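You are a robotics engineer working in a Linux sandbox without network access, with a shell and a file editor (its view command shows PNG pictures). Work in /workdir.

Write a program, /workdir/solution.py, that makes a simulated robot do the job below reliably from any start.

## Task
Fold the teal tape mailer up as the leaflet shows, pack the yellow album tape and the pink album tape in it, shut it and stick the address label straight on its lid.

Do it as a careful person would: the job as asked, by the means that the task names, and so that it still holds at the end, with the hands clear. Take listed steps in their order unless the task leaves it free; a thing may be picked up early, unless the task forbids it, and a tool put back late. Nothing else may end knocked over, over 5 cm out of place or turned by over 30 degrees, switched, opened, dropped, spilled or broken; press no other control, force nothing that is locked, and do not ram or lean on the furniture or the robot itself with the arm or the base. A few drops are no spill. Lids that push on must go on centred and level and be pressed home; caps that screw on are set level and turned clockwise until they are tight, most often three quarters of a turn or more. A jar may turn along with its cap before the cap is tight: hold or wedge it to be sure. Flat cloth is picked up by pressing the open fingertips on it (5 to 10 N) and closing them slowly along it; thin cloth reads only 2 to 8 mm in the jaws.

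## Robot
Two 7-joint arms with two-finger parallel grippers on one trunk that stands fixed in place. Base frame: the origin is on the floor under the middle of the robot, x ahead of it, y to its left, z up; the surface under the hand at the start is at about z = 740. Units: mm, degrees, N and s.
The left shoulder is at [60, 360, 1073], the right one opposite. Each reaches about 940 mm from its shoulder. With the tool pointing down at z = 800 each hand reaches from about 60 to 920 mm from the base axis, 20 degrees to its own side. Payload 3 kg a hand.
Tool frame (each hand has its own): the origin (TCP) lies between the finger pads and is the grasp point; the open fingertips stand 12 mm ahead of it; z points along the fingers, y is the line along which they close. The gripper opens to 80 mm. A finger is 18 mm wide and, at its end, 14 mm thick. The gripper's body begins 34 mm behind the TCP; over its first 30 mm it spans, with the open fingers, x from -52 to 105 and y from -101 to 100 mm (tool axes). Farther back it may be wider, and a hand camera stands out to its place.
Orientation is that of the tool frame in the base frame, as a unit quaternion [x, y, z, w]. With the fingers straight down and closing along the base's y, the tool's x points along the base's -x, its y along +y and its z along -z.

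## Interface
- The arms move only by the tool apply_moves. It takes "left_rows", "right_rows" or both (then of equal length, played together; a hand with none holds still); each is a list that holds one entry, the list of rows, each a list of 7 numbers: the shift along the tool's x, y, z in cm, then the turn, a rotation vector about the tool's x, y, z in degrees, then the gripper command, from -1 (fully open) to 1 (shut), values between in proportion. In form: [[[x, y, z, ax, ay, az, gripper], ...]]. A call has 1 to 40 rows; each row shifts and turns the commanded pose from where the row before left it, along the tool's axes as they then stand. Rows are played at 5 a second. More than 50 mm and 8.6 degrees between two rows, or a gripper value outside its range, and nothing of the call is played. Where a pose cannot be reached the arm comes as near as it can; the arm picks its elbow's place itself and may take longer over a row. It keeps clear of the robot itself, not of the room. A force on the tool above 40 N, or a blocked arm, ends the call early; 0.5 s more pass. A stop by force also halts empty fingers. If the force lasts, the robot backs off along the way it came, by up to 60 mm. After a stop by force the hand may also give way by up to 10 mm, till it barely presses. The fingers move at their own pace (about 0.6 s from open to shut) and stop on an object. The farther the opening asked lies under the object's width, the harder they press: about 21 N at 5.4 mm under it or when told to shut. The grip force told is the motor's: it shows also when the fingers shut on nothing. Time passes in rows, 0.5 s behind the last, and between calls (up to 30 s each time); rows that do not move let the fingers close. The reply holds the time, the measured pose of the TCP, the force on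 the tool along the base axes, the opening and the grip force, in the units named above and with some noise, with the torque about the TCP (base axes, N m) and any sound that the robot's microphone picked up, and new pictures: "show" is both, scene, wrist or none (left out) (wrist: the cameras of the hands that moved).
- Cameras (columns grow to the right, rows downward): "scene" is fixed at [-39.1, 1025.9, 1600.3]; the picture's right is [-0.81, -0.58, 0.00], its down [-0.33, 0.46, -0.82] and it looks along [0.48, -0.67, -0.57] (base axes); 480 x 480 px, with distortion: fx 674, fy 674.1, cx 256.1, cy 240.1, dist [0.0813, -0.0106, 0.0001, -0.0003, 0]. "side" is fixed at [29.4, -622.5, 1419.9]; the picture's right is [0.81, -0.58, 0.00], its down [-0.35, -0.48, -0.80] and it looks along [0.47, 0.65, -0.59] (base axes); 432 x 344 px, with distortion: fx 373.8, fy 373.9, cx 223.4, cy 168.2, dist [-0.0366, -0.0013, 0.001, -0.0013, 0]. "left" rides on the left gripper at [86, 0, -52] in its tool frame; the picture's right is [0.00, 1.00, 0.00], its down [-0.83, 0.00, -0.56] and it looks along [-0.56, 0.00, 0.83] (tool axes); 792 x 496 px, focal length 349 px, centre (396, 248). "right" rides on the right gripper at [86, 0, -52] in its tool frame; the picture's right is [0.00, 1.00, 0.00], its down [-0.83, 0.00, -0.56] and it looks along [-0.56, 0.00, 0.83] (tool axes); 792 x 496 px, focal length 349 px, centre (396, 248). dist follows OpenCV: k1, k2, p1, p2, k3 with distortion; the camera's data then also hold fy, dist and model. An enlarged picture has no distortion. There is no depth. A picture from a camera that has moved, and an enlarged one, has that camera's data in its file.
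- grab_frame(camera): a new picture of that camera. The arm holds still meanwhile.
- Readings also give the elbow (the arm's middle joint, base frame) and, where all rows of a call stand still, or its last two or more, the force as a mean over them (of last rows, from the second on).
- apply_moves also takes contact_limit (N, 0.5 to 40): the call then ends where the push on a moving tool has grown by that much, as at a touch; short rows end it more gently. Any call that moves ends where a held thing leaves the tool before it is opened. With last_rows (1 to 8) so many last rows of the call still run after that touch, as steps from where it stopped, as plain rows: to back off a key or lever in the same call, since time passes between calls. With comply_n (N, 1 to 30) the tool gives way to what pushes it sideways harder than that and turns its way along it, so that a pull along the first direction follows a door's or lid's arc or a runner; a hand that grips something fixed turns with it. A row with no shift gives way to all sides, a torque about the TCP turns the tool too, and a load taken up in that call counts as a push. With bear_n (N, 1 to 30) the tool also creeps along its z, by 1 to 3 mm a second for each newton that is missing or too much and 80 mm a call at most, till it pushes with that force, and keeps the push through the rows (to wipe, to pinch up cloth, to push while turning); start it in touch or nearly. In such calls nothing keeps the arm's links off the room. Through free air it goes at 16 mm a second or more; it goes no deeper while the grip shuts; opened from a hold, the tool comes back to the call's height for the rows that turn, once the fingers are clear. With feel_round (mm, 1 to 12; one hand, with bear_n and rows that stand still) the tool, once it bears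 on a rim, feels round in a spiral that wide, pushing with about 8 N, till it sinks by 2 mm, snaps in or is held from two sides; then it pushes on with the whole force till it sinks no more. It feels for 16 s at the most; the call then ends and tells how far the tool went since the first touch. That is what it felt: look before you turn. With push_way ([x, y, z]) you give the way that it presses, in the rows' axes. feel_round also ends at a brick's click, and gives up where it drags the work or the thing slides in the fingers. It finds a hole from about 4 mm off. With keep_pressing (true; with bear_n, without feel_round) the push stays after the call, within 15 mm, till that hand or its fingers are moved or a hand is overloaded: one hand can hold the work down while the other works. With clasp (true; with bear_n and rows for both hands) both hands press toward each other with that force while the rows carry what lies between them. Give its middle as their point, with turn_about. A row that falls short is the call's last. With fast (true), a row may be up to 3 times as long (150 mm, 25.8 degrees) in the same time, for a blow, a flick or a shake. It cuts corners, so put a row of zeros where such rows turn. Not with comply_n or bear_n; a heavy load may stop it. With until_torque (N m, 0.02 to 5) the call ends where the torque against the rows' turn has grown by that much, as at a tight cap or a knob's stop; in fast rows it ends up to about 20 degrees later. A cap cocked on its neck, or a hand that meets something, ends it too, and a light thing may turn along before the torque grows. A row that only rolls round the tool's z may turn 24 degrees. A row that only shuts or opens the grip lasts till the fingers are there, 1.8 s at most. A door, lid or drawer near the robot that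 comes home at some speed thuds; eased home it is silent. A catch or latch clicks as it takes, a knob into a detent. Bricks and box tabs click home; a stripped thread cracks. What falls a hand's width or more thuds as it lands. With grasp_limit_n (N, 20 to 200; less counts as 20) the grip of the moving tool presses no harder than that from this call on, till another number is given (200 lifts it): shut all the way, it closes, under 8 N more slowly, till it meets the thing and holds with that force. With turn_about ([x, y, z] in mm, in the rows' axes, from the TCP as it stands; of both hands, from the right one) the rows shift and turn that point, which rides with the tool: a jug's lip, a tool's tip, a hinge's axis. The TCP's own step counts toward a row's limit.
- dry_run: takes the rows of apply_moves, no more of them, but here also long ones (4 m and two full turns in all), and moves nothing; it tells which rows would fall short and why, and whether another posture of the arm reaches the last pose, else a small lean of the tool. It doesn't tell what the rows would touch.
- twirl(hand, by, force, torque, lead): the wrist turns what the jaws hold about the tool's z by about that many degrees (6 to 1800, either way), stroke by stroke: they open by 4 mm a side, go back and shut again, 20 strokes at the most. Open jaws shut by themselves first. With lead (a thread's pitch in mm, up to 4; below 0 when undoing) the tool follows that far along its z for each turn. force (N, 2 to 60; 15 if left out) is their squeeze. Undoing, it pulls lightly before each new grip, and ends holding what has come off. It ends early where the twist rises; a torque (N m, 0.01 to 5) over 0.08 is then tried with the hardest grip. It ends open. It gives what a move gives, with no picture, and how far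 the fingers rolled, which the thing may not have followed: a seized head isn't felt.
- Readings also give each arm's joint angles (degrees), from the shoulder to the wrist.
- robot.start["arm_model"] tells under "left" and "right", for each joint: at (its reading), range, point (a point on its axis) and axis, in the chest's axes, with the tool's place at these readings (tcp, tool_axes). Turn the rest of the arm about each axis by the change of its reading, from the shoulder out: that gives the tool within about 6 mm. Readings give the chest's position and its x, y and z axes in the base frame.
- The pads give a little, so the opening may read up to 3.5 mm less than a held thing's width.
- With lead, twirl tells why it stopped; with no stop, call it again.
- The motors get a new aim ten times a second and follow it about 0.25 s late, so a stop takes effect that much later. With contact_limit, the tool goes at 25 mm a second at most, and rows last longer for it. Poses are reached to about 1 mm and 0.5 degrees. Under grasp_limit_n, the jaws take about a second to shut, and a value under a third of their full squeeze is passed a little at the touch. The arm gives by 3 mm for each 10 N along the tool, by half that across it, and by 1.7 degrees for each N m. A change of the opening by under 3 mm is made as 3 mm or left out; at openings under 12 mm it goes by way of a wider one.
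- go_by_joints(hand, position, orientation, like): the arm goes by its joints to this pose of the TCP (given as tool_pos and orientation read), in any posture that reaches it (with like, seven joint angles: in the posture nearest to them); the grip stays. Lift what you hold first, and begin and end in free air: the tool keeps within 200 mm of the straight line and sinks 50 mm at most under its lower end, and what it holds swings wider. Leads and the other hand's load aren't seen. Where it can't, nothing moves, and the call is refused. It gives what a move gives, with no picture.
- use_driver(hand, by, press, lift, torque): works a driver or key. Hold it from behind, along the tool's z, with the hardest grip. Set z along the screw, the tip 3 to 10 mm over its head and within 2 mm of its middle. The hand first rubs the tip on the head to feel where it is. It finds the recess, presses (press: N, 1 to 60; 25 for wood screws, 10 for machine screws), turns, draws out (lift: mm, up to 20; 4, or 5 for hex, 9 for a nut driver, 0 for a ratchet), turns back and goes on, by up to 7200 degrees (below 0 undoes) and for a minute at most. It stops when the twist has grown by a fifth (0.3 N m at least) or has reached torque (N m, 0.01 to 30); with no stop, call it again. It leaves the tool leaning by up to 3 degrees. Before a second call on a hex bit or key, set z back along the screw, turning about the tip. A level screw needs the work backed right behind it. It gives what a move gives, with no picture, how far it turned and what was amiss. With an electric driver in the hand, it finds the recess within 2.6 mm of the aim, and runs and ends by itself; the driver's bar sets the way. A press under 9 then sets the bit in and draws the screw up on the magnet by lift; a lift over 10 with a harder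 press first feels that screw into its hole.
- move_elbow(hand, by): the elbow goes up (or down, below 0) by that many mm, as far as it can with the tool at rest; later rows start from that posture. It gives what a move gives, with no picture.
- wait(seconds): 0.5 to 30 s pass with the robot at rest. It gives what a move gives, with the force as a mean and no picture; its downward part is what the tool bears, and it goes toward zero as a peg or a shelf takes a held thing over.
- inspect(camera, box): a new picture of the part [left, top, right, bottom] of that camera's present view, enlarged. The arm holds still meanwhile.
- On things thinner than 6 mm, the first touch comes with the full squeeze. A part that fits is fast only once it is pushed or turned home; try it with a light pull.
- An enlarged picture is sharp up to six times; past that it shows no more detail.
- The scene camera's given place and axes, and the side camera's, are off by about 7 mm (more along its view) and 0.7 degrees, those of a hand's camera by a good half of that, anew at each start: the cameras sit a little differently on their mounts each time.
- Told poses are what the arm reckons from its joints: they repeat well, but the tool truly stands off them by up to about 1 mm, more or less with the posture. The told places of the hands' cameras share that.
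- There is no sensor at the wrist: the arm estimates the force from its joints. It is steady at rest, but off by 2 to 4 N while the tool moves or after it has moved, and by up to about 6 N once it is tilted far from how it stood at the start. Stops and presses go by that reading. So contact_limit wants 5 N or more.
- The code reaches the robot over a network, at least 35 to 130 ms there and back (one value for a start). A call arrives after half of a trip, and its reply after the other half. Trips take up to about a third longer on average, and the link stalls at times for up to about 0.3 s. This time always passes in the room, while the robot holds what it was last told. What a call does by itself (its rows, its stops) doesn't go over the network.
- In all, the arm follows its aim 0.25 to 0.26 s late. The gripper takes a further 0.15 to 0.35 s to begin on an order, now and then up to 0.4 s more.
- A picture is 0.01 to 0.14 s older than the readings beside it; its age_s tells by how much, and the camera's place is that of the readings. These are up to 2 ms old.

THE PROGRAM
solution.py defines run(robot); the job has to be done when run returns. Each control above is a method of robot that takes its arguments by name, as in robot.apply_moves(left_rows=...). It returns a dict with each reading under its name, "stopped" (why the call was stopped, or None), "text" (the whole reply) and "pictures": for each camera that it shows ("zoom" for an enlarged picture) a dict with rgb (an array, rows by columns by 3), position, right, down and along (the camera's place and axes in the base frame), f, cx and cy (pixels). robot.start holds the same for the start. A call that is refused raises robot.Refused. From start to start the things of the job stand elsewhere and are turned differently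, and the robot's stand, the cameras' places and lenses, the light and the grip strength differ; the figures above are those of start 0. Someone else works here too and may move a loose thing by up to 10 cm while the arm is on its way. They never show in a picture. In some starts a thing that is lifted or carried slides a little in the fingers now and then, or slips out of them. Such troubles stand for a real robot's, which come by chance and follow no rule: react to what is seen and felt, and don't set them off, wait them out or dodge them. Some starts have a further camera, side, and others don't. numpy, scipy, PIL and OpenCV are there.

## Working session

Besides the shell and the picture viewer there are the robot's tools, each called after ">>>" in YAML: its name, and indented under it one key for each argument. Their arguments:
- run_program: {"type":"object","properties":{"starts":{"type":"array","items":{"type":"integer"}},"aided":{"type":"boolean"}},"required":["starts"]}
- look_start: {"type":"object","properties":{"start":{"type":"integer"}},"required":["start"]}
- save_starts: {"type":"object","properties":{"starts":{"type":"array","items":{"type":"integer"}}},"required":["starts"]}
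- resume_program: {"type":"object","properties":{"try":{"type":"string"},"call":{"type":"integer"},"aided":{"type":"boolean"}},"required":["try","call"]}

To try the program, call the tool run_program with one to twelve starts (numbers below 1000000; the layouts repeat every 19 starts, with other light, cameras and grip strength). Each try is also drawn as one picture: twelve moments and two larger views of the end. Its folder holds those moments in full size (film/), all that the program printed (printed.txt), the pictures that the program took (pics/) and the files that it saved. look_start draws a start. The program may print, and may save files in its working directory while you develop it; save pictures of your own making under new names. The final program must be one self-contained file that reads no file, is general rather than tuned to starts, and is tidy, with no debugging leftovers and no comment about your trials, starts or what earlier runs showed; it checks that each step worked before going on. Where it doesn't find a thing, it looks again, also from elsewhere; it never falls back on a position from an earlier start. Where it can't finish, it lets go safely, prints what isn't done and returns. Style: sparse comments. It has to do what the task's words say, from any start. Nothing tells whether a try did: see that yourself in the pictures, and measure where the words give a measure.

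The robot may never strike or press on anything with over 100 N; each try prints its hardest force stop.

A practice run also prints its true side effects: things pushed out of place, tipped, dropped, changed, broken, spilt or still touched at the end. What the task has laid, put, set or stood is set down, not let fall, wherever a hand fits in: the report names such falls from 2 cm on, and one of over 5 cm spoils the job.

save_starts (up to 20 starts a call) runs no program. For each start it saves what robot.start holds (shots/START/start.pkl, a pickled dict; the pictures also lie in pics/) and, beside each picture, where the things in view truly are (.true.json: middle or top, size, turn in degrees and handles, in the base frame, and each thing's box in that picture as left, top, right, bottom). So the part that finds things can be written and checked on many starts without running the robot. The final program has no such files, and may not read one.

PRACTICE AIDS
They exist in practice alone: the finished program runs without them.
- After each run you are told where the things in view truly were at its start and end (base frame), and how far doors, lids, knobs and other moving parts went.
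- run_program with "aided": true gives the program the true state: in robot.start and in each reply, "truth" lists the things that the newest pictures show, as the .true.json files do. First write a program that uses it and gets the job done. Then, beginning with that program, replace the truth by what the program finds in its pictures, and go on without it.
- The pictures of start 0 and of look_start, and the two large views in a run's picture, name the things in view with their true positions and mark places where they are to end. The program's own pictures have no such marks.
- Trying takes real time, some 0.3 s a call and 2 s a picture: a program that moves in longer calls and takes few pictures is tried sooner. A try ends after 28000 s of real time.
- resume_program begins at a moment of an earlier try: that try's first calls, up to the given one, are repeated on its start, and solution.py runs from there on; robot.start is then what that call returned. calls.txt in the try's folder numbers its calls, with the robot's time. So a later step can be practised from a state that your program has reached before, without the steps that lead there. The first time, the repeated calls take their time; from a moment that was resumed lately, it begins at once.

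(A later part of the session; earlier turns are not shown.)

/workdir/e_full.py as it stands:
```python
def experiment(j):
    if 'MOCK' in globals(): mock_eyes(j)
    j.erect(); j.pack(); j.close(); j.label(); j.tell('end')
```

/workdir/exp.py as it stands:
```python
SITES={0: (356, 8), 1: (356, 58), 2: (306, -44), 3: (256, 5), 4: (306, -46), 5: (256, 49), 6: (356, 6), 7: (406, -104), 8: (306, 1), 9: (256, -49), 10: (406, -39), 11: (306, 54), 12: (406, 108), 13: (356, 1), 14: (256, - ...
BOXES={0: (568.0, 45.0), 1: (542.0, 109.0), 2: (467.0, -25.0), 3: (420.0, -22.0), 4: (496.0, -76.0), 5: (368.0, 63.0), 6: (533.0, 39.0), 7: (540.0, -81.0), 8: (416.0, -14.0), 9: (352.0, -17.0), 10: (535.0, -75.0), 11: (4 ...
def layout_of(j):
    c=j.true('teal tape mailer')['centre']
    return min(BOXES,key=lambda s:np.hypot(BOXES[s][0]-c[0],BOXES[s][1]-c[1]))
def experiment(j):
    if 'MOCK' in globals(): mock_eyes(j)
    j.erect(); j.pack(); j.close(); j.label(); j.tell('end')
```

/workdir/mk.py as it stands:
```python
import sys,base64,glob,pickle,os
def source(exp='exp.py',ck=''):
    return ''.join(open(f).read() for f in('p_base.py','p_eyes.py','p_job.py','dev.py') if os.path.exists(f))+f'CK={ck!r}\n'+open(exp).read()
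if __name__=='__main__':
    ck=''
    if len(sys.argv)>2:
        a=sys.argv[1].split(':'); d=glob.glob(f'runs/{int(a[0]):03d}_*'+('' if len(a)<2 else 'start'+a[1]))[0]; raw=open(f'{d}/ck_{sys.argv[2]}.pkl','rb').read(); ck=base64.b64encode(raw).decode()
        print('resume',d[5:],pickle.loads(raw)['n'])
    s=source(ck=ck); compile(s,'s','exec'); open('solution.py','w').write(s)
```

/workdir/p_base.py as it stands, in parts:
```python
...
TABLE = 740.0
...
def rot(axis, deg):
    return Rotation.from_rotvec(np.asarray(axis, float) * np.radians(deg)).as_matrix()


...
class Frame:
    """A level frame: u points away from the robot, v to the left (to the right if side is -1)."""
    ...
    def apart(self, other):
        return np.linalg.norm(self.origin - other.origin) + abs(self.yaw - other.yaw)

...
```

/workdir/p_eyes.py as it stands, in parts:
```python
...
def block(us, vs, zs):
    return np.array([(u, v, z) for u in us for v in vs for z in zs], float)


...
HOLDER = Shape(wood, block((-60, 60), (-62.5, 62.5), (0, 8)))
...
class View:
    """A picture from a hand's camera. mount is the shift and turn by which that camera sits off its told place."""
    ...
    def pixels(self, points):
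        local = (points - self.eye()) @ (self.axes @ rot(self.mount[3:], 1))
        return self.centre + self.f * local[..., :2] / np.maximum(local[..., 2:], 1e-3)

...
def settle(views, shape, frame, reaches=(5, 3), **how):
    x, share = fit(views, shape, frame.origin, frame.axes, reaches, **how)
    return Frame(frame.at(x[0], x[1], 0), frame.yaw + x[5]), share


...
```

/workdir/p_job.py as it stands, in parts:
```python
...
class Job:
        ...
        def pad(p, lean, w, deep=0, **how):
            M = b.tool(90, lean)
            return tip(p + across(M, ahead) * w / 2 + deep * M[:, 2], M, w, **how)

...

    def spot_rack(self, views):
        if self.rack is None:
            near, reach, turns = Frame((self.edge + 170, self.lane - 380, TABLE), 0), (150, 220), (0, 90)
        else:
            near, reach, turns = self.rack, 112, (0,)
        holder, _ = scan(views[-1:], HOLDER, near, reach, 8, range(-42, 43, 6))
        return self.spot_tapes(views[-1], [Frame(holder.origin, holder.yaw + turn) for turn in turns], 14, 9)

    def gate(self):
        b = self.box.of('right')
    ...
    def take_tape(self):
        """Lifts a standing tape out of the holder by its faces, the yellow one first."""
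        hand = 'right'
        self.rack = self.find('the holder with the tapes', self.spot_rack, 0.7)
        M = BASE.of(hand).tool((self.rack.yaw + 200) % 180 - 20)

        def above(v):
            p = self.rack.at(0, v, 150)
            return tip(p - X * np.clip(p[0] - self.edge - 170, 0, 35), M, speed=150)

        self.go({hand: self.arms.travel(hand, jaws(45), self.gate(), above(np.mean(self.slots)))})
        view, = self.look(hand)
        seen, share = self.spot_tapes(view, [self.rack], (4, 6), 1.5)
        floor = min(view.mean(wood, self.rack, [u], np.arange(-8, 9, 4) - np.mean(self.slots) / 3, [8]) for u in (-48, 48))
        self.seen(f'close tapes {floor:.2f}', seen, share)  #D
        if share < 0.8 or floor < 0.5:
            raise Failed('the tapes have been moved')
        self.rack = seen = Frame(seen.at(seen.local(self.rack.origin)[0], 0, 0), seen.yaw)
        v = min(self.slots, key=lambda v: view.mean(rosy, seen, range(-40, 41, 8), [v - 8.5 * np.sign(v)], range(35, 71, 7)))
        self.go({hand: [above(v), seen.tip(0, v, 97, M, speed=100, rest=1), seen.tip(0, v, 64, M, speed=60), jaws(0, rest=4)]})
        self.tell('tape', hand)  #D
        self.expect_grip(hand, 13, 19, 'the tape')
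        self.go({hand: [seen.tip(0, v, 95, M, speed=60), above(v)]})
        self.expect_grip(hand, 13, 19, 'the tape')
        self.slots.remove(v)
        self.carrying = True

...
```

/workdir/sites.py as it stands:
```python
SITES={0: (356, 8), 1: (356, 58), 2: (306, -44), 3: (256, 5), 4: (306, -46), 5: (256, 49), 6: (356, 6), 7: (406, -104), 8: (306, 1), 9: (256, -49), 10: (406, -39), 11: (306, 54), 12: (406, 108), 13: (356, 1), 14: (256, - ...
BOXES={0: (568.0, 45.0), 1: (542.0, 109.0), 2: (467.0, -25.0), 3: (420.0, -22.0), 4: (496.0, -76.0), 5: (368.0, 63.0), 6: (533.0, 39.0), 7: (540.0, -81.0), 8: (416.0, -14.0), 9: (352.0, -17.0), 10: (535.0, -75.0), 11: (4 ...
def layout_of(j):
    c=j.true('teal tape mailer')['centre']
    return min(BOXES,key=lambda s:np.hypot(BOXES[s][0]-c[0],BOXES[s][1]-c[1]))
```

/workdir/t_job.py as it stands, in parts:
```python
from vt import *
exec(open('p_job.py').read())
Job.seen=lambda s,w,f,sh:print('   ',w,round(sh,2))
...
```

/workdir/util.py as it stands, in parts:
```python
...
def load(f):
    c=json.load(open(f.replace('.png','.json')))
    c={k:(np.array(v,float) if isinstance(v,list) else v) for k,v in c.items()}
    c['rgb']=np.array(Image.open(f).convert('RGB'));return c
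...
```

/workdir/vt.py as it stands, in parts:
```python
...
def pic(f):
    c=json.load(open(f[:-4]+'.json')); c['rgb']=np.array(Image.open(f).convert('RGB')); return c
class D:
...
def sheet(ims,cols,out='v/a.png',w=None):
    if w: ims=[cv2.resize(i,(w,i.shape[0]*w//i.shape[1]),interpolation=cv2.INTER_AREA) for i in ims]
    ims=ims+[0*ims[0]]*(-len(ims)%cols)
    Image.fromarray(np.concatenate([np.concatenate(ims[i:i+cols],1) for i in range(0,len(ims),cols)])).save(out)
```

```bash
cd /workdir && tail -8 runs/086_start82/trace.txt | cut -c1-260; ls runs/086_start82 runs/086_start82/film; sed -n 104,112p runs/086_start82/calls.txt | cut -c1-200; cat > t_x.py <<'EOF'
exec(open('vt.py').read())
o=D('data/086_start82'); ims=[]
for k in (14,15,16,17):
    ims.append(pic(o.files[k])['rgb'])
    s=o.snaps[k]; print(k,s['line'],s['n'],s['known']['yellow album tape'])
sheet(ims,2)
EOF
python3 t_x.py
```

```text
again: the tapes have been moved #117 t276 L(-46,195,325.2) F(-0,-1,-1) w80.0 R(90,-388,149.9) F(0,-1,-0) w44.5 box(-1,0,2) y-0 t1 liw=96 lwt=84 riw=98 rwt=82 ~Y(20,-1,37)y-90t124
  > the holder with the tapes 0.85 (581,-308,-21)
  > close tapes 1.11 0.72 (581,-310,-20)
again: the tapes have been moved #125 t291 L(-46,195,325.2) F(0,0,0) w80.0 R(90,-388,150.1) F(2,0,0) w44.5 box(-1,0,2) y-0 t1 liw=96 lwt=84 riw=98 rwt=82 ~Y(20,-1,37)y-90t124
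  > the holder with the tapes 0.93 (581,-308,-21)
  > close tapes 1.10 0.68 (582,-310,-20)
again: the tapes have been moved #133 t306 L(-46,195,325.2) F(2,0,0) w80.0 R(90,-388,150.3) F(2,0,1) w44.5 box(-1,0,2) y-0 t1 liw=96 lwt=84 riw=98 rwt=82 ~Y(20,-1,37)y-90t124
fail #133 t306 L(-46,195,325.2) F(2,0,0) w80.0 R(90,-388,150.3) F(2,0,1) w44.5 box(-1,0,2) y-0 t1 liw=96 lwt=84 riw=98 rwt=82 ~Y(20,-1,37)y-90t124
runs/086_start82:
calls.txt
ck_first.pkl
ck_handed.pkl
ck_hookedleft.pkl
ck_hookedright.pkl
ck_raised.pkl
ck_raised2.pkl
ck_slid.pkl
ck_tray.pkl
ck_turned.pkl
film
film.png
log.pkl
pics
printed.txt
snaps.pkl
solution.py
trace.txt

runs/086_start82/film:
00_0s.png
01_16s.png
02_34s.png
03_61s.png
04_84s.png
05_106s.png
06_132s.png
07_158s.png
08_185s.png
09_232s.png
10_276s.png
11_315s.png
104 258.4 s grab_frame
105 260.3 s apply_moves
106 261.9 s apply_moves
107 265.5 s apply_moves
108 268.5 s apply_moves
109 269.5 s go_by_joints
110 269.6 s grab_frame
111 269.7 s grab_frame
112 269.8 s grab_frame
14 lay_tape 103 {'name': 'yellow album tape', 'centre': [399.0, 47.0, 867.0], 'size': [109.0, 70.0, 17.0], 'yaw': -90.0, 'tilt': 124, 'foot_top_z': [833.0, 900.0]}
15 lay_tape 104 {'name': 'yellow album tape', 'centre': [399.0, 47.0, 867.0], 'size': [109.0, 70.0, 17.0], 'yaw': -90.0, 'tilt': 124, 'foot_top_z': [833.0, 900.0]}
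16 pack 110 {'name': 'yellow album tape', 'centre': [462.0, 46.0, 777.0], 'size': [109.0, 70.0, 17.0], 'yaw': -90.0, 'tilt': 124, 'foot_top_z': [743.0, 811.0]}
17 pack 111 {'name': 'yellow album tape', 'centre': [462.0, 46.0, 777.0], 'size': [109.0, 70.0, 17.0], 'yaw': -90.0, 'tilt': 124, 'foot_top_z': [743.0, 811.0]}
```

View /workdir/v/a.png

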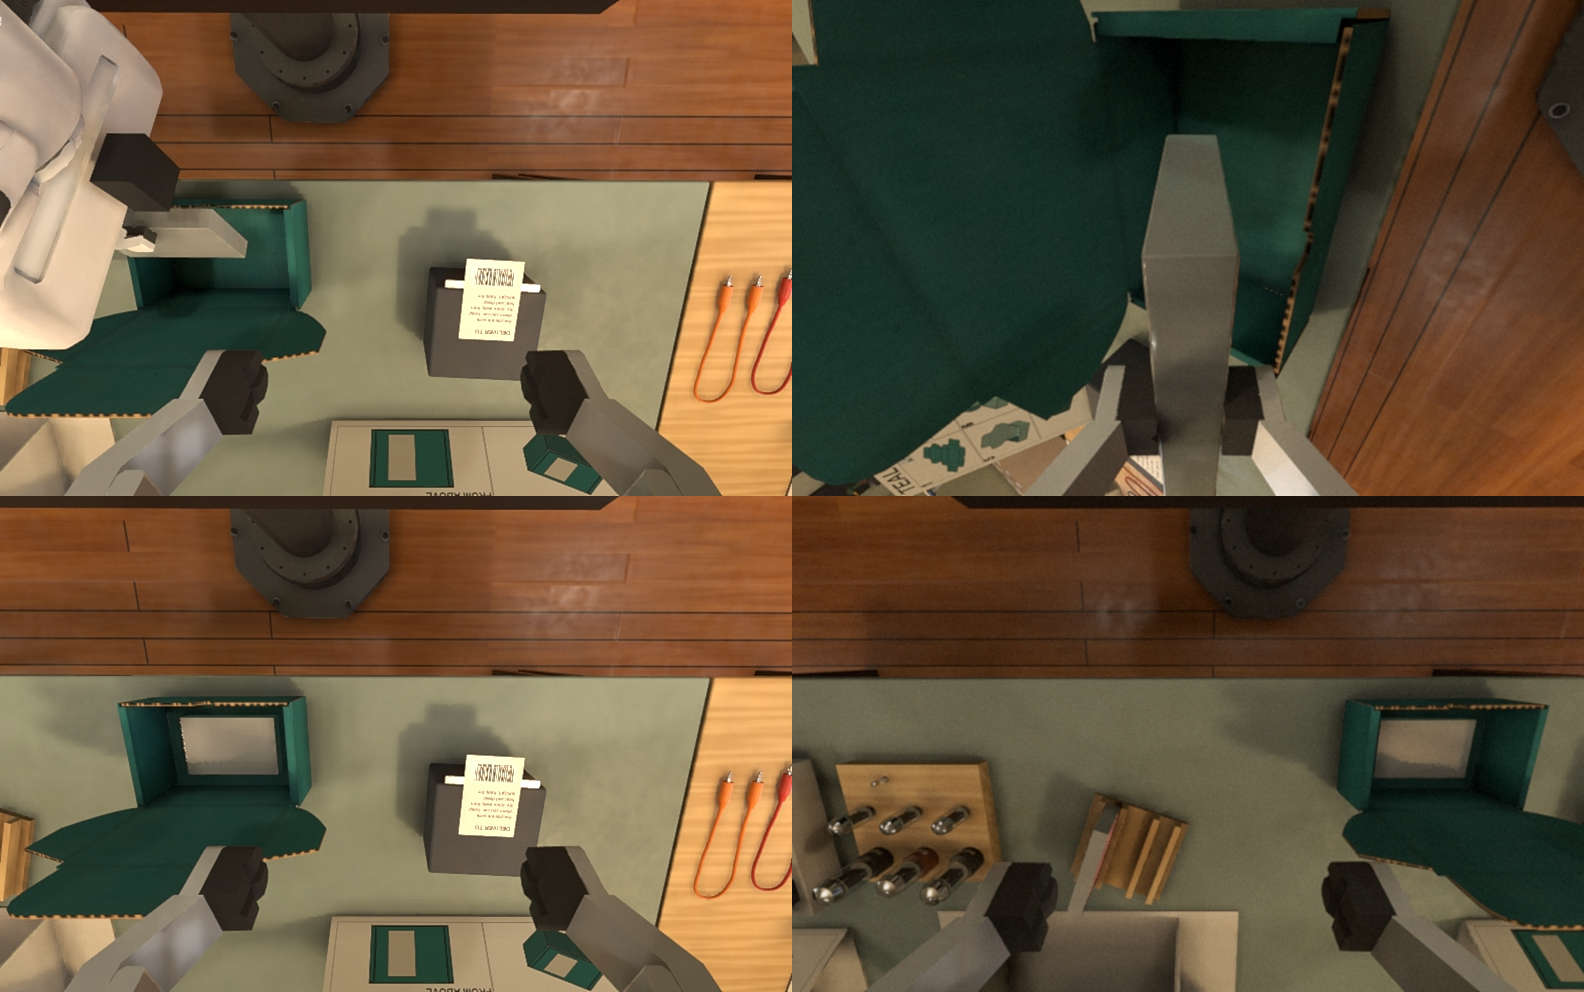

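```bash
cd /workdir && cat > t_x.py <<'EOF'
exec(open('vt.py').read())
ims=[]
for st in (82,88):
  o=D(f'data/086_start{st}')
  for k in (16,17):
    s=o.snaps[k]; v=View(pic(o.files[k]),s['mount'],s['w']); t=s['known']['yellow album tape']
    c=v.pixels(np.array(s['box'][0])[None])[0].astype(int)
    P=np.array(t['centre'])+block((-35,35),(-54.5,54.5),(-8.5,8.5))@rot(Y,180-t['tilt']).T
    im=cv2.resize(v.rgb.astype(np.uint8),None,fx=3,fy=3,interpolation=cv2.INTER_CUBIC)
    for u,w in (v.pixels(P)+.5)*3: cv2.circle(im,(int(u),int(w)),3,(255,0,0),-1)
    ims.append(np.pad(im,((300,300),(400,400),(0,0)))[c[1]*3+300-210:c[1]*3+300+210,c[0]*3+400-330:c[0]*3+400+330])
sheet(ims,2)
EOF
python3 t_x.py; cat runs/086_start82/printed.txt
```

```text
Trying again: the tapes have been moved.
Trying again: the tapes have been moved.
FAILED the tapes have been moved
fail t306 L(-46,195,325.2) F(2,0,0) w80.0 R(90,-388,150.3) F(2,0,1) w44.5 box(-1,0,2) y-0 t1 liw=96 lwt=84 riw=98 rwt=82 ~Y(20,-1,37)y-90t124
```

View /workdir/v/a.png

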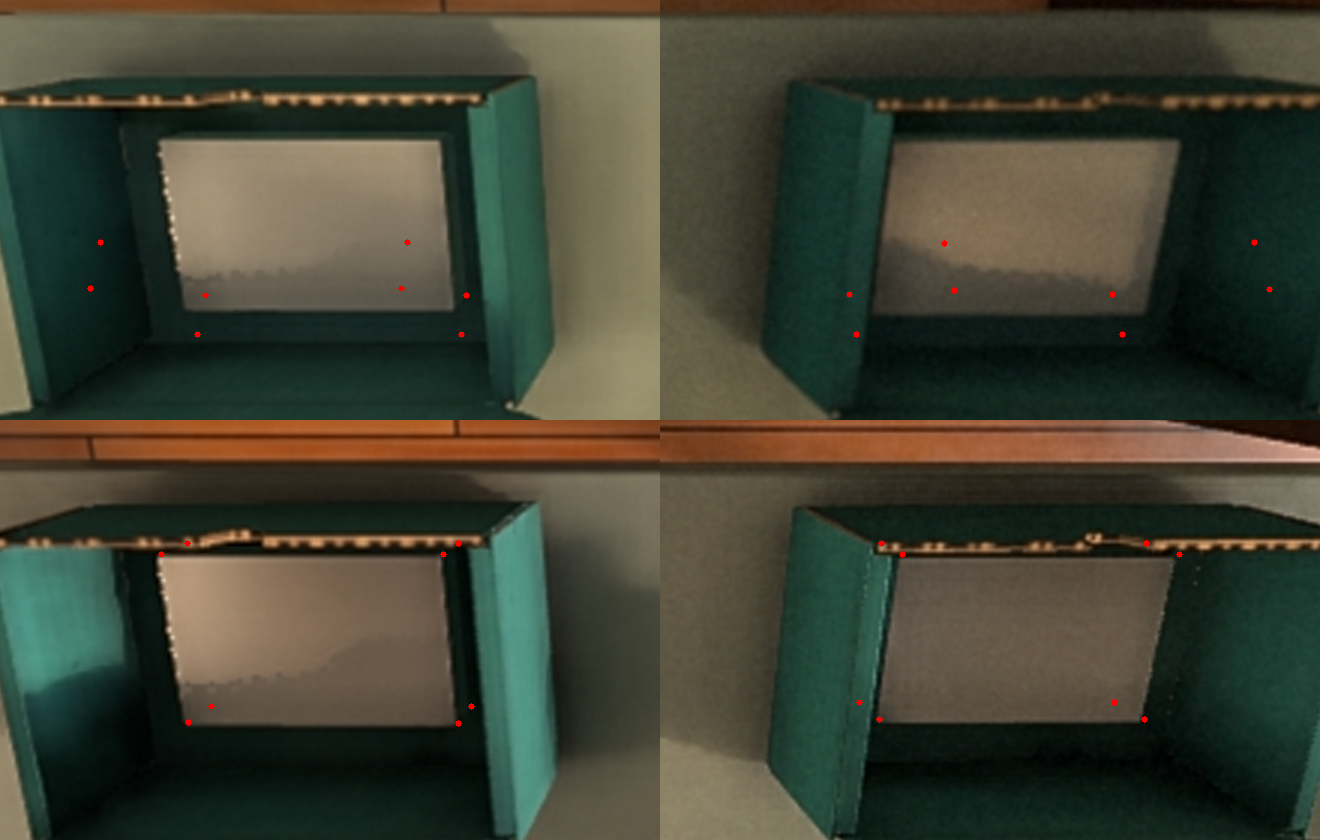

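```bash
cd /workdir && cut -c1-230 runs/086_start72/trace.txt | tail -32; cat mock.py | head -120
```

```text
shove #22 t37 R(-106,-25,82.1) F(-9,-2,2) w0.0 box(7,-1,27) y0 t26 bw=26 fw=8
hop #24 t42 R(-109,-59,12.2) F(-1,1,2) w44.2 box(1,-1,7) y0 t5 bw=5
scoop #25 t46 R(-52,-59,115.0) F(-1,-0,-1) w44.5 box(13,-1,38) y0 t37 bw=34 fw=5 lid=3
pinch #26 t49 L(101,21,8.1) F(-1,3,20) w80.0 R(-58,-60,90.6) F(8,3,1) w2.8 box(9,-1,36) y0 t32 bw=28 fw=20 lid=4
  ! 28 stopped in row 9 (right hand): the force on the tool passed its limit at 40 N (the reading
stood #28 t53 L(100,21,7.5) F(-3,-0,3) w80.0 R(-57,-60,32.9) F(-1,2,2) w2.8 box(-1,-1,2) y0 t0 fw=89
slid #30 t56 R(-56,-61,33.8) F(1,-0,3) w2.8 box(1,-1,2) y0 t1 bw=8
[ck slid #30]
lid #31 t60 L(211,34,5.1) F(-1,2,11) w50.0 box(0,-1,2) y0 t1 bw=2 lid=-3
T100 #32 t64 R(65,-60,141.7) F(0,-6,18) w2.8 box(67,-1,57) y1 t100 bw=100 fw=-33
off #33 t68 R(65,-60,141.4) F(2,-5,17) w2.8 box(67,0,57) y0 t100 bw=100 fw=-34
T138 #34 t70 R(151,-60,107.0) F(0,1,6) w2.8 box(97,0,41) y0 t137 bw=136 fw=-25
turned #36 t81 R(-56,-60,35.2) F(1,1,2) w2.8 box(1,0,3) y0 t1 bw=66 fw=88
  > back wall 66 1.00
[ck turned #37]
be #38 t84 L(61,105,38.6) F(-1,1,-2) w80.0 box(1,0,3) y0 t1 bw=66 fw=88
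be1 #39 t86 L(-5,91,39.9) F(3,2,-3) w60.0 box(0,0,2) y1 t1 bw=88 fw=88 lbe=66
be140 #40 t90 L(35,70,44.3) F(0,2,-1) w0.0 box(1,-1,3) y0 t1 bw=72 fw=88 lbe=133
bef #42 t95 L(1,110,89.5) F(1,1,-1) w0.0 box(1,0,3) y0 t1 fw=88 lbe=74
take #43 t101 L(-56,69,24.4) F(1,1,2) w2.8 box(1,0,3) y0 t1 bw=70 fw=87 lbe=74
handed #44 t106 L(-60,69,23.3) F(-1,1,0) w2.8 box(1,0,2) y0 t1 fw=79 lbe=74
[ck handed #44]
slid #45 t108 L(-60,69,24.3) F(-1,0,0) w2.8 box(0,0,3) y0 t1 bw=70 fw=78 lbe=74
be #46 t112 R(61,-105,38.5) F(-1,-2,2) w80.0 box(0,0,2) y0 t1 bw=70 fw=79 lbe=74
be1 #47 t113 R(-5,-91,39.2) F(1,-3,1) w60.2 box(-1,0,2) y0 t1 fw=79 lbe=74 rbe=67
be140 #48 t118 R(35,-71,44.1) F(-1,-2,-0) w0.0 box(1,0,3) y1 t1 bw=72 fw=78 lbe=74 rbe=133
bef #50 t123 R(1,-110,89.4) F(0,0,-2) w0.0 box(0,0,3) y0 t1 fw=78 lbe=74 rbe=75
fe #51 t126 R(-27,-66,38.6) F(-1,-3,1) w0.0 box(1,0,3) y1 t1 bw=72 fw=78 lbe=74 rbe=75 rfe=143
fef #53 t131 R(1,-110,90.0) F(-1,1,-1) w0.0 box(0,0,3) y0 t1 fw=79 lbe=74 rbe=75 rfe=81
  ! 54 right hand short row 2 (row 2: joint 5, 6 at its end (1 is at the shoulder); short by 9.0 mm and 4.0 degrees)
fail #54 t132 L(-54,69,46.1) F(-1,2,-0) w2.8 R(-7,-129,116.9) F(0,0,0) w0.0 box(2,0,14) y0 t12 fw=75 lbe=74 rbe=75 rfe=81
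  ! 55 right hand short row 5 (row 5: joint 5, 6 at its end (1 is at the shoulder); short by 8.0 mm and 1.0 degrees)
import pickle,sys,numpy as np
from geo import *
from lay import things,R2
from mk import source
import os
GAIN=float(os.environ.get('GAIN',3))
PICK={0:(776,-370),6:(776,-370),7:(826,-470),10:(826,-420),11:(726,-320),12:(826,-270),13:(776,-370),16:(676,-320),18:(776,-370)}
MAIL={1:(786,435,-90),2:(711,331,-90),7:(797,268,-86),10:(808,342,-90),11:(726,430,-91),12:(796,485,-90),14:(696,285,-90),16:(672,430,-87),17:(715,430,-90)}
def world(s):
    T=things(s)
    if s in PICK: T['pickup leaflet']=dict(name='pickup leaflet',centre=[*PICK[s],873],yaw=90)
    if s in MAIL: T['mailer leaflet']=dict(name='mailer leaflet',centre=[*MAIL[s][:2],873],yaw=MAIL[s][2])
    return T
def obstacles(s):
    T=world(s);O={}
    def put(n,P,t):
        P=np.array(P,float);O[n]=np.c_[P[:,:2]@R2(t['yaw']).T+t['centre'][:2],P[:,2]]
    for n,t in T.items():
        if 'leaflet' in n:
            k=1
            put(n[:6],[(a,k*b,z) for a in(-210,210) for b,z in((-96,740),(-90,740),(70,1005),(96,1005))],t)
            put(n[:4]+'sup',[(a,k*b,z) for a in(-162,162) for b,z in((-96,740),(96,740),(50,960))],t)
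        elif n in('label feeder','tape holder') or 'album' in n:
            a,c=t['size'][:2]
            if t['tilt']==90: c=t['size'][2]
            put(n[:8],boxp((-a/2,a/2),(-c/2,c/2),t['foot_top_z']),t)
    if 'label fe' not in O:
        t=T['address label']; put('label fe',boxp((-60,60),(-20,98),(740,815)),t)
    px,py=T['pickup leaflet']['centre'][:2]
    O['tubes']=boxp((px-320,px-155),(py-280,py-110),(740,838))
    O['stand']=boxp((-100,165),(-450,450),(600,762))
    return O,T
def follow(K,q,p,M,g=3,m0=17):
    for it in range(8):
        x,N,P,A=K.fk(q);e=np.r_[(p-x)/300,R.from_matrix(M@N.T).as_rotvec()]
        if it and np.linalg.norm(e)<3e-4: break
        J=np.r_[np.cross(A,x-P).T/300,A.T];lo,hi=q-K.rng[:,0],K.rng[:,1]-q
        z=g*(np.maximum(0,1-lo/m0)-np.maximum(0,1-hi/m0))*(it==0)
        w=np.where((np.minimum(lo,hi)<1e-6)&(it>0),.02,1);Jw=J*w
        Ji=w[:,None]*Jw.T@np.linalg.inv(Jw@Jw.T+1e-5*np.eye(6))
        d=np.degrees(Ji@e)+z-Ji@J@z
        q=np.clip(q+d*min(1,20/(np.abs(d).max()+1e-9)),K.rng[:,0],K.rng[:,1])
    return q,np.linalg.norm(e)
class Mock:
    Refused=Exception
    def __init__(s,layout,every=2):
        s.start=pickle.load(open(f'/workdir/shots/{layout}/start.pkl','rb'));s.O,s.T=obstacles(layout);s.start['truth']=list(s.T.values())
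        s.K={h:Kin(h,s.start) for h in('left','right')};s.q={h:k.at.copy() for h,k in s.K.items()};s.w={h:80 for h in s.K}
        s.cmd={h:(np.array(s.start[h+'_tool_pos']),R.from_quat(s.start[h+'_orientation']).as_matrix()) for h in s.K}
        s.t=0;s.log=[];s.every=every;s.tag='';s.extra={};s.layout=layout
    def reply(s):
        r=dict(stopped=None,text='',clock=s.t,truth=s.start['truth'],pictures={})
        for h in s.K:
            p,M=s.cmd[h];r.update({h+'_tool_pos':p,h+'_orientation':R.from_matrix(M).as_quat(),h+'_width':max(s.w[h],2.8),h+'_force':[0,0,0],h+'_joint angles':s.q[h]})
        return r
    def apply_moves(s,**k):
        rows={h:k[h+'_rows'][0] for h in s.K if h+'_rows' in k};n=len(next(iter(rows.values())));worst={}
        def note(key,v,what):
            if v<worst.get(key,(1e9,))[0]: worst[key]=(v,what)
        A={h:arm(s.K[h],s.q[h],s.w[h]) for h in s.K}
        for i in range(n):
            for h,rr in rows.items():
                p,M=s.cmd[h];r=np.array(rr[i]);s.w[h]=40*(1-r[6]);K=s.K[h];q=s.q[h]
                if not r[:6].any(): continue
                for part in(.5,1):
                    s.cmd[h]=(p+M@r[:3]*10*part,M@R.from_rotvec(r[3:6]*part,degrees=True).as_matrix());q,e=follow(K,q,*s.cmd[h],g=GAIN)
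                if e>4e-3:
                    note('reach'+h[0].upper(),-e*300,'');q2,e2=K.ik(*s.cmd[h],np.r_[-50,70,72,135,-85,55,s.q[h][6]],80)
                    if e2<e and e>.03: q=q2
                s.q[h]=q
                d=np.linalg.norm(s.cmd[h][0]-210*s.cmd[h][1][:,2]-K.P[0]*[1,1,0]-[0,0,1073]);note('near'+h[0].upper(),d-276,'')
                m=np.minimum(s.q[h]-s.K[h].rng[:,0],s.K[h].rng[:,1]-s.q[h]);note(h[0].upper(),m.min()*3,f'j{m.argmin()+1}')
            if i%s.every==0 or i==n-1:
                for h in rows:
                    A[h]=arm(s.K[h],s.q[h],s.w[h])
                    for o,P in {**s.O,**s.extra}.items():
                        c=closest({n_:v for n_,v in A[h].items() if not(n_[0]=='f' and o in('yellow a','pink alb','label fe') and s.free)},{o:P},30)
                        if len(c)>1: note(h[0].upper()+':'+o,c[0],c[1])
                    z=min((v[:,2].min()-740,n_) for n_,v in A[h].items() if n_[0]!='f');note('table'+h[0].upper(),z[0],z[1])
                c=closest(A['left'],A['right'],40)
                if len(c)>1: note('arms',c[0],c[1]+'-'+c[2])
        s.t+=n/5+.6;s.log.append((s.tag,worst));return s.reply()
    free=False
    def go_by_joints(s,hand,position,orientation,like):
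        K=s.K[hand];M=R.from_quat(orientation).as_matrix();q,e=K.ik(np.array(position),M,like,200);worst={}
        if e>2e-3: s.log.append(('',{'joints':(-e*300,hand)}))
        if np.abs(q-s.q[hand]).max()>25:
            o='left' if hand=='right' else 'right';B=arm(s.K[o],s.q[o],s.w[o])
            for t in np.linspace(.1,.9,7):
                A=arm(K,s.q[hand]+t*(q-s.q[hand]),s.w[hand])
                for n,c in [(n,closest(A,{n:P},30)) for n,P in s.O.items()]+[('arms',closest(A,B,40))]:
                    if len(c)>1 and c[0]<worst.get('J'+hand[0]+':'+n,(1e9,))[0]: worst['J'+hand[0]+':'+n]=(c[0],c[1])
            s.log.append(('',worst))
        s.q[hand]=q;s.cmd[hand]=(np.array(position),M);s.t+=4
        return s.reply()
    def dry_run(s,**k):
        r=s.reply();r['text']='fall short' if os.environ.get('SWING') and len(next(iter(k.values()))[0])==7 else '';return r
    def move_elbow(s,hand,by): s.q[hand]=lower(s.K[hand],s.q[hand],by);s.t+=2;return s.reply()
    def wait(s,seconds): s.t+=seconds;return s.reply()
    def __getattr__(s,k): return lambda **kw:s.reply()
def go(layout,src,lim=12):
    g={};exec(src,g);m=Mock(layout);seen={}
    def tell(self,tag,*h):
        seen[tag]=seen.get(tag,0)+1; tag+="'"*(seen[tag]-1)
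        if os.environ.get('JL') and h: print(tag,*[x[0].upper()+str(m.q[x].round().astype(int).tolist()).replace(' ','') for x in h])
        if tag.startswith('skew'): m.log.append(('skew',{tag[4:]:(0,'')}))
        m.log[:]=[(t or tag,w) for t,w in m.log]
    g['Job'].tell=tell;g['Job'].mark=lambda *a:None;g['print']=lambda *a,**k:None;g['MOCK']=m
    g['run'](m);out={}
    for t,w in m.log:
        for k,(v,what) in w.items():
            if v<lim and v<out.get((t,k),(1e9,))[0]: out[t,k]=(v,what)
    return layout,m.t,out
if __name__=='__main__':
    from multiprocessing import Pool
    import os
    src=source(sys.argv[1])+os.environ.get('SET','')
    L=[int(a) for a in sys.argv[2:]] or range(19);A={};lim=float(os.environ.get('LIM',8));only=os.environ.get('ONLY','').split()
    with Pool(2) as p:
        for l,t,out in p.starmap(go,[(l,src,lim) for l in L]):
```

```bash
cd /workdir && cat jl.py; ls runs | tail -50 | tr '\n' ' '; cat > t_j.py <<'EOF'
import pickle,sys,numpy as np
for d,a,b,h in [x.split(':') for x in sys.argv[1:]]:
    L=pickle.load(open(f'runs/{d}/log.pkl','rb')); print(d); last=None
    for k,kw,o in L:
        if float(a)<=o['clock']<=float(b):
            q=np.round(o[h+'_joint angles']).astype(int).tolist()
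            if q!=last: print(f"t{o['clock']:.0f}",k[:5],np.round(o[h+'_tool_pos']).astype(int).tolist(),q,np.round(o[h+'_elbow']).astype(int).tolist())
            last=q
EOF
python3 t_j.py 086_start72:0:134:right 082_start53:80:145:right; python3 -c "
import pickle;s=pickle.load(open('shots/0/start.pkl','rb'));print([j['range'] for j in s['arm_model']['right']['joints']] if 'joints' in s['arm_model']['right'] else s['arm_model']['right'])"
```

```text
import sys,pickle,numpy as np,glob,re
d=glob.glob('runs/'+sys.argv[1].replace(':','_start'))[0];L=pickle.load(open(d+'/log.pkl','rb'))
T={int(m[2]):m[1] for m in re.finditer(r'^(\S+) #(\d+)',open(d+'/trace.txt').read(),re.M)}
off=0 if min(T)<5 else max(T)-len(L)
for i,(k,kw,o) in enumerate(L):
    n=i+1+off
    if int(sys.argv[2])<=n<=int(sys.argv[3]):
        print(n,T.get(n,''),*[h[0].upper()+str([round(a) for a in o[h+'_joint angles']]).replace(' ','')+'ez%.0f'%o[h+'_elbow'][2] for h in('left','right') if h+'_rows' in kw or kw.get('hand')==h])
078_start16 078_start7 079_start13 079_start14 079_start15 079_start16 079_start17 079_start3 079_start4 079_start5 079_start8 079_start9 080_start14 080_start16 080_start3 080_start7 081_start33 081_start35 081_start41 081_start62 082_start36 082_start50 082_start51 082_start53 083_start57 083_start58 083_start59 083_start61 083_start63 083_start64 083_start65 083_start66 083_start67 083_start68 083_start72 083_start75 084_start75 085_start75 086_start67 086_start68 086_start72 086_start76 086_start78 086_start80 086_start82 086_start83 086_start85 086_start88 086_start89 086_start94 086_start72
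t2 apply [399, -235, 1076] [-2, -22, 17, 137, 11, 83, 10] [16, -334, 1396]
t10 go_by [399, -235, 1077] [-77, 69, 116, 134, -39, 102, 64] [194, -618, 1221]
t11 apply [398, -321, 1076] [-88, 74, 118, 135, -42, 109, 56] [141, -651, 1198]
t13 go_by [399, -320, 1076] [-88, 74, 118, 135, -42, 109, 57] [144, -651, 1195]
t16 apply [470, -224, 1041] [-70, 82, 114, 136, -68, 101, -41] [234, -626, 1147]
t20 apply [399, -320, 1076] [-95, 64, 119, 136, -37, 102, 50] [110, -631, 1248]
t22 go_by [399, -320, 1077] [-88, 75, 118, 135, -42, 109, 57] [143, -652, 1195]
t27 apply [245, -64, 832] [-45, 73, 84, 157, -89, 72, 29] [335, -516, 1154]
t30 apply [245, -64, 782] [-41, 74, 74, 155, -98, 69, 31] [347, -502, 1137]
t34 apply [255, -66, 752] [-39, 76, 69, 152, -102, 67, 30] [352, -499, 1122]
t37 apply [276, -68, 834] [-44, 68, 85, 158, -96, 74, 33] [331, -504, 1186]
t42 apply [268, -101, 764] [-32, 46, 67, 158, -107, 52, 45] [314, -428, 1267]
t46 apply [321, -108, 865] [-12, -10, 58, 163, -87, 19, 48] [63, -289, 1392]
t49 apply [316, -108, 840] [-12, 0, 61, 161, -96, 29, 57] [117, -299, 1389]
t50 apply [323, -108, 802] [-29, 23, 59, 156, -60, 23, 4] [235, -376, 1348]
t53 apply [323, -109, 785] [-23, 26, 52, 155, -67, 22, 9] [253, -371, 1336]
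t55 apply [324, -108, 788] [-24, 25, 53, 155, -66, 22, 8] [250, -372, 1338]
t56 apply [315, -158, 786] [-31, 21, 52, 161, -70, 18, -2] [230, -386, 1350]
t60 apply [315, -157, 786] [-31, 21, 52, 160, -70, 18, -2] [231, -386, 1350]
t64 apply [431, -157, 893] [-86, 7, 107, 156, -72, 15, -1] [140, -370, 1390]
t68 apply [432, -157, 892] [-86, 7, 108, 156, -72, 15, -1] [140, -369, 1390]
t70 apply [527, -157, 858] [-32, 38, 56, 118, -25, 64, -51] [293, -424, 1292]
t76 wait [527, -157, 858] [-32, 38, 56, 118, -25, 63, -51] [293, -424, 1292]
t81 apply [315, -157, 787] [-14, 14, 38, 162, -58, 11, -10] [210, -345, 1363]
t84 apply [315, -157, 787] [-14, 15, 38, 162, -58, 11, -10] [210, -345, 1362]
t90 apply [315, -157, 787] [-14, 15, 38, 162, -57, 11, -10] [210, -345, 1362]
t101 apply [315, -157, 787] [-14, 14, 38, 162, -58, 11, -9] [210, -344, 1363]
t106 apply [342, -231, 871] [-136, 17, 157, 174, 41, 19, -16] [68, -397, 1397]
t108 apply [342, -231, 871] [-136, 17, 157, 174, 40, 19, -16] [68, -397, 1397]
t112 apply [489, -209, 788] [-53, 51, 67, 144, 69, -11, -127] [280, -527, 1247]
t113 apply [423, -195, 789] [-61, 65, 73, 157, 55, -28, -118] [273, -580, 1187]
t118 apply [464, -172, 795] [-25, 36, 55, 134, 114, -15, -99] [294, -394, 1299]
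t123 apply [431, -211, 841] [-45, 45, 70, 130, 135, -33, -125] [288, -479, 1275]
t126 apply [403, -167, 790] [-26, 39, 53, 131, 143, -19, -127] [303, -403, 1287]
t131 apply [432, -212, 841] [-42, 40, 64, 129, 146, -30, -136] [283, -458, 1290]
t132 apply [424, -229, 869] [-28, 26, 49, 128, 164, -33, -157] [253, -394, 1334]
t134 apply [422, -230, 881] [-31, 24, 51, 129, 165, -33, -158] [242, -394, 1342]
082_start53
t85 apply [313, -157, 785] [-20, 17, 43, 162, -64, 13, -5] [219, -357, 1358]
t88 apply [313, -157, 785] [-19, 17, 42, 162, -64, 12, -4] [219, -357, 1358]
t90 apply [312, -158, 784] [-20, 17, 42, 162, -64, 12, -5] [219, -358, 1358]
t94 apply [313, -157, 784] [-19, 17, 42, 162, -64, 12, -4] [219, -357, 1358]
t111 apply [340, -230, 872] [-141, 17, 163, 174, 44, 20, -18] [63, -388, 1398]
t116 apply [489, -209, 789] [-108, -34, 125, 144, 110, 55, -129] [191, -175, 1308]
t119 apply [423, -194, 790] [-100, -27, 124, 154, 116, 50, -133] [158, -191, 1334]
t123 apply [463, -171, 796] [-100, -28, 131, 144, 99, 31, -59] [155, -179, 1328]
t128 apply [431, -211, 842] [-94, -10, 117, 154, 68, 30, -38] [140, -270, 1377]
t132 apply [403, -167, 791] [-102, -20, 136, 151, 88, 30, -47] [150, -209, 1348]
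t137 apply [430, -211, 842] [-101, -8, 124, 154, 64, 28, -36] [145, -283, 1379]
t140 apply [382, -267, 860] [-126, 10, 138, 166, -44, 26, 29] [107, -388, 1395]
t144 apply [478, -183, 873] [-115, -6, 139, 148, 58, 24, -54] [150, -295, 1380]
{'at': [7.43, -26.39, 6.01, 148.01, 3.14, 58.34, 11.07], 'range': [[-164.0, 164.0], [-99.0, 99.0], [-164.0, 164.0], [6.0, 174.0], [-164.0, 164.0], [-33.0, 179.0], [-209.0, 119.0]], 'point': [[60.0, -360.0, 0.0], [60.0, -360.0, 0.0], [-79.3, -378.2, 283.1], [-7.5, -360.1, 319.5], [354.6, -284.0, 187.8], [354.6, -284.0, 187.8], [440.8, -266.9, 80.8]], 'axis': [[0.0, 0.0, 1.0], [-0.1294, 0.9916, 0.0], [-0.4408, -0.0575, 0.8958], [-0.2217, 0.974, -0.0466], [0.8347, 0.1648, -0.5255], [-0.1938, 0.9811, 0.0], [-0.0006, -0.0001, -1.0]], 'slides': [False, False, False, False, False, False, False], 'tcp': [440.8, -267.0, -19.2], 'tool_axes': [[-1.0, -0.0019, 0.0006], [-0.0019, 1.0, -0.0001], [-0.0006, -0.0001, -1.0]]}
```

```bash
cd /workdir && python3 - <<'EOF'
s=open('p_job.py').read()
s=s.replace("""    def spot_rack(self, views):
        if self.rack is None:
            near, reach, turns = Frame((self.edge + 170, self.lane - 380, TABLE), 0), (150, 220), (0, 90)
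        else:
            near, reach, turns = self.rack, 112, (0,)
""","""    def spot_rack(self, views):
        if self.rack is None:
            near, reach, turns = Frame((self.edge + 170, self.lane - 380, TABLE), 0), (150, 220), (0, 90)
        else:
            near, reach, turns = self.rack, 112, (0,)
            seen, share = settle(views[-1:], HOLDER, near)
            if share > 0.55 and seen.apart(near) < 7:
                return near, 1
""")
s=s.replace("if share < 0.8 or floor < 0.5:","if share < 0.55 or floor < 0.5:")
open('p_job.py','w').write(s)
EOF
cat sites.py e_full.py > exp.py
for xy in "165 0" "185 0" "185 15" "200 10"; do set -- $xy; echo "== $xy"; SET="
def _site(self,worker=None):
    x=self.edge+$1; y=self.lane+$2
    if worker=='right': x=max(x,125+np.sqrt(max(312**2-(160+y)**2,0)))
    return Frame((x,y,TABLE),0)
Job.site=_site
" LIM=25 python3 mock.py exp.py 15 | cut -c1-200 | grep -v "arms\|table" | head -60 | tr '\n' ';' | sed 's/  */ /g'; echo; done
```

```text
== 165 0
push | R:stand body [15:24];hop | R:stand body [15:10];scoop | R:stand body [15:10];lid | L:mailer l6 [15:13];off | L:mailer body [15:19];T138 | R:pickup l6 [15:12];turned | nearR [15:-4]; R j4 [15:17]; R:pickup l6 [15:16];handed | nearR [15:10]; R j4 [15:11];l100 | R:pickup l7 [15:22];slid'' | nearR [15:4];tilt' | nearR [15:23]; R:pickup l6 [15:10];flat' | nearR [15:8];r90' | nearR [15:13];tray | R:lid body [15:8];tape | nearR [15:25]; R j4 [15:23];in | R j4 [15:24]; R:lid body [15];out | R:lid body [15];tape' | nearR [15:19]; R j4 [15:20]; R:tubes body [15:13];in' | R:tubes body [15:23]; nearR [15:19]; R j4 [15:18]; R:lid body [15:13];out' | R:lid body [15:16];take'' | L:lid body [15:10];wing | R j2 [15:10];wing' | L j2 [15:10];skew | r0 [15];end | Jr:pickup l6 [15];
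== 185 0
push | R:stand body [15:24];hop | R:stand body [15:10];scoop | R:stand body [15:10];lid | L:mailer l6 [15:4];off | L:mailer l6 [15:15];T138 | R:pickup cam [15:4];turned | nearR [15:10]; R:pickup cam [15:13];handed | R j4 [15:20];l100 | R:pickup l7 [15:22];slid'' | nearR [15:22];tilt' | R:pickup l6 [15];flat' | R:pickup l6 [15:12];tray | R:lid body [15:8];in | R:lid body [15];out | R:lid body [15];tape' | R j4 [15:24]; R:tubes body [15:13];in' | R:tubes body [15:23]; R j4 [15:23]; R:lid body [15:13];out' | R:lid body [15:16];take'' | L:lid body [15:10];wing | R j2 [15:8];wing' | L j2 [15:9];skew | r0 [15];end | Jr:pickup l6 [15];
== 185 15
push | R:stand body [15:24];hop | R:stand body [15:10];scoop | R:stand body [15:10];lid | L:mailer body [15];off | L:mailer body [15:1];T138 | R:pickup cam [15:11];turned | nearR [15:20]; R:pickup cam [15:16];handed | R j4 [15:23];tilt' | R:pickup l6 [15];flat' | R:pickup l6 [15:14];tray | R:lid body [15:8];in | R:lid body [15];out | R:lid body [15];tape' | R j4 [15:24]; R:tubes body [15:13];in' | R:tubes body [15:23]; R j4 [15:23]; R:lid body [15:13];out' | R:lid body [15:16];take'' | L:lid body [15:10];wing | R j2 [15:8];wing' | L j2 [15:9];skew | r0 [15];end | Jr:pickup l6 [15];
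== 200 10
push | R:stand body [15:24];hop | R:stand body [15:10];scoop | R:stand body [15:10];lid | L:mailer l6 [15];off | L:mailer l6 [15:3];T138 | R:pickup cam [15:5];turned | R:pickup cam [15:5];tilt' | R:pickup l6 [15];flat' | R:pickup l6 [15:0];tray | R:lid body [15:8];in | R:lid body [15];out | R:lid body [15];tape' | R:tubes body [15:13];in' | R:tubes body [15:23]; R:lid body [15:9];out' | R:lid body [15:16];take'' | L:lid body [15:10];wpre | R:pickup l7 [15:25];wing | R j2 [15:7]; R:pickup l6 [15:19];wsq | R:pickup l6 [15:24];woff | R:pickup l6 [15:24];wing' | L j2 [15:8]; L:mailer body [15:24];wsq' | L:mailer body [15:24];woff' | L:mailer body [15:24];closed | R:pickup body [15:16];skew | r0 [15];end | Jr:pickup l6 [15];
```

```bash
cd /workdir && cat > t_j2.py <<'EOF'
import pickle,sys,numpy as np,glob,re
for d in sorted(glob.glob('runs/08[236]_*')):
    try: L=pickle.load(open(d+'/log.pkl','rb'))
    except: continue
    T=[(m[1],float(m[2]),m[3]) for m in re.finditer(r'^(\S+) #\d+ t(\d+) ([LR])',open(d+'/trace.txt').read(),re.M)]
    out=[]
    for tag,t,h in T:
        if tag in sys.argv[1:]:
            o=min((o for k,kw,o in L),key=lambda o:abs(o['clock']-t)); h='left' if (h=='L')!=(tag=='handed') else 'right'
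            out.append(h[0].upper()+str(np.round(o[h+'_joint angles']).astype(int).tolist()).replace(' ',''))
    print(int(d.split('start')[1])%19,d[5:],*out)
EOF
python3 t_j2.py handed tilt | sort -n
```

```text
0 083_start57 R[-74,71,83,152,-82,50,74] R[-63,60,88,149,-81,73,59] L[-68,69,81,147,-79,48,74] L[-59,53,86,150,-84,66,66]
0 086_start76 R[-71,73,83,151,-83,52,76] R[-61,60,88,148,-81,73,61] L[-70,66,81,148,-77,46,72] L[-62,50,86,152,-84,63,65]
1 083_start58 R[-59,62,80,147,-78,42,82] R[-49,56,84,142,-77,70,64] L[-80,70,83,151,-77,51,64] L[-74,54,88,156,-88,66,60]
2 083_start59 R[-81,68,83,155,-78,49,68] R[-71,60,89,152,-83,72,56] L[-61,68,80,144,-79,47,78] L[-51,52,84,147,-82,66,69]
2 086_start78 R[-81,69,83,155,-78,50,68] R[-71,60,89,152,-83,72,56] L[-60,67,80,144,-78,46,78] L[-51,51,84,147,-82,65,69]
4 083_start61 R[-83,80,84,155,-84,59,69] R[-71,59,89,152,-82,71,55] L[-60,67,80,144,-79,46,79] L[-50,52,84,146,-82,66,70]
4 086_start80 R[-82,80,84,154,-84,59,70] R[-71,60,89,152,-83,72,56] L[-60,68,81,144,-79,47,78] L[-51,52,84,147,-82,66,70]
6 083_start63 R[-70,59,81,152,-74,40,72] R[-61,54,87,148,-78,68,59] L[-69,67,81,148,-78,46,72] L[-61,50,86,151,-84,64,66]
6 086_start82 R[-69,60,81,152,-76,40,74] R[-59,54,86,147,-78,68,60] L[-70,66,81,148,-77,46,71] L[-62,50,86,152,-84,63,65]
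7 083_start64 L[-49,67,79,138,-79,46,83] L[-40,60,83,136,-77,74,67] R[-87,64,83,152,-71,46,55] R[-83,48,89,158,-88,58,53]
7 086_start83 L[-50,66,79,137,-78,45,82] L[-40,60,82,135,-77,74,66] R[-85,63,82,151,-70,46,55] R[-81,48,88,157,-87,58,53]
8 083_start65 R[-71,79,83,150,-86,57,78] R[-59,63,88,146,-82,76,62] L[-72,68,82,149,-78,48,71] L[-64,51,86,153,-85,64,64]
9 083_start66 R[-82,58,84,159,-74,39,68] R[-74,53,93,159,-80,66,59] L[-65,72,82,152,-86,50,84] L[-54,55,88,153,-84,70,75]
9 086_start85 R[-82,58,83,158,-74,39,67] R[-75,54,93,159,-80,67,58] L[-64,71,82,151,-85,50,84] L[-53,54,87,152,-83,69,74]
10 083_start67 R[-77,78,83,148,-81,58,67] R[-69,58,88,150,-81,70,55]
10 086_start67 R[-78,78,83,149,-82,57,67] R[-70,58,88,150,-82,70,55] L[-60,66,80,143,-78,45,77] L[-50,50,83,146,-82,65,68]
11 083_start68
11 086_start68 R[-60,64,80,147,-79,43,81] R[-50,58,85,142,-78,72,64] L[-79,67,82,151,-76,48,65] L[-73,51,88,156,-87,63,60]
12 082_start50 R[-46,63,77,137,-76,42,83] R[-38,56,81,135,-75,71,67] L[-89,66,83,153,-72,49,54] L[-86,50,89,159,-89,60,52]
12 086_start88 R[-48,62,77,137,-75,42,81] R[-39,56,81,135,-75,70,65] L[-87,65,83,151,-71,48,55] L[-83,50,88,157,-88,60,53]
13 082_start51 R[-72,67,82,152,-79,47,74] R[-61,60,88,148,-82,74,61] L[-69,68,81,148,-78,47,72] L[-61,51,86,152,-84,64,66]
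13 086_start89 R[-71,67,82,152,-80,47,76] R[-60,60,88,147,-81,73,60] L[-70,68,82,148,-78,48,72] L[-62,52,86,152,-85,65,66]
15 082_start53 R[-141,17,163,174,44,20,-18] R[-126,10,138,166,-44,26,29] L[-52,67,80,144,-82,46,88] L[-40,49,86,151,-78,65,83]
15 083_start72 R[-130,17,154,174,41,17,-14] R[-112,12,126,165,-47,28,33] L[-55,68,81,146,-84,47,88] L[-43,50,88,153,-79,66,82]
15 086_start72 R[-136,17,157,174,41,19,-16]
17 082_start36 R[-62,72,82,147,-84,51,82] R[-50,60,86,142,-80,74,64] L[-79,70,82,151,-77,50,65] L[-73,53,88,156,-88,65,60]
18 083_start75 R[-72,73,83,152,-83,52,75] R[-61,61,88,148,-82,74,60]
18 086_start94 R[-72,73,83,152,-83,52,76] R[-61,62,88,148,-82,74,60] L[-69,67,81,148,-78,47,72] L[-60,52,86,151,-84,65,66]
```

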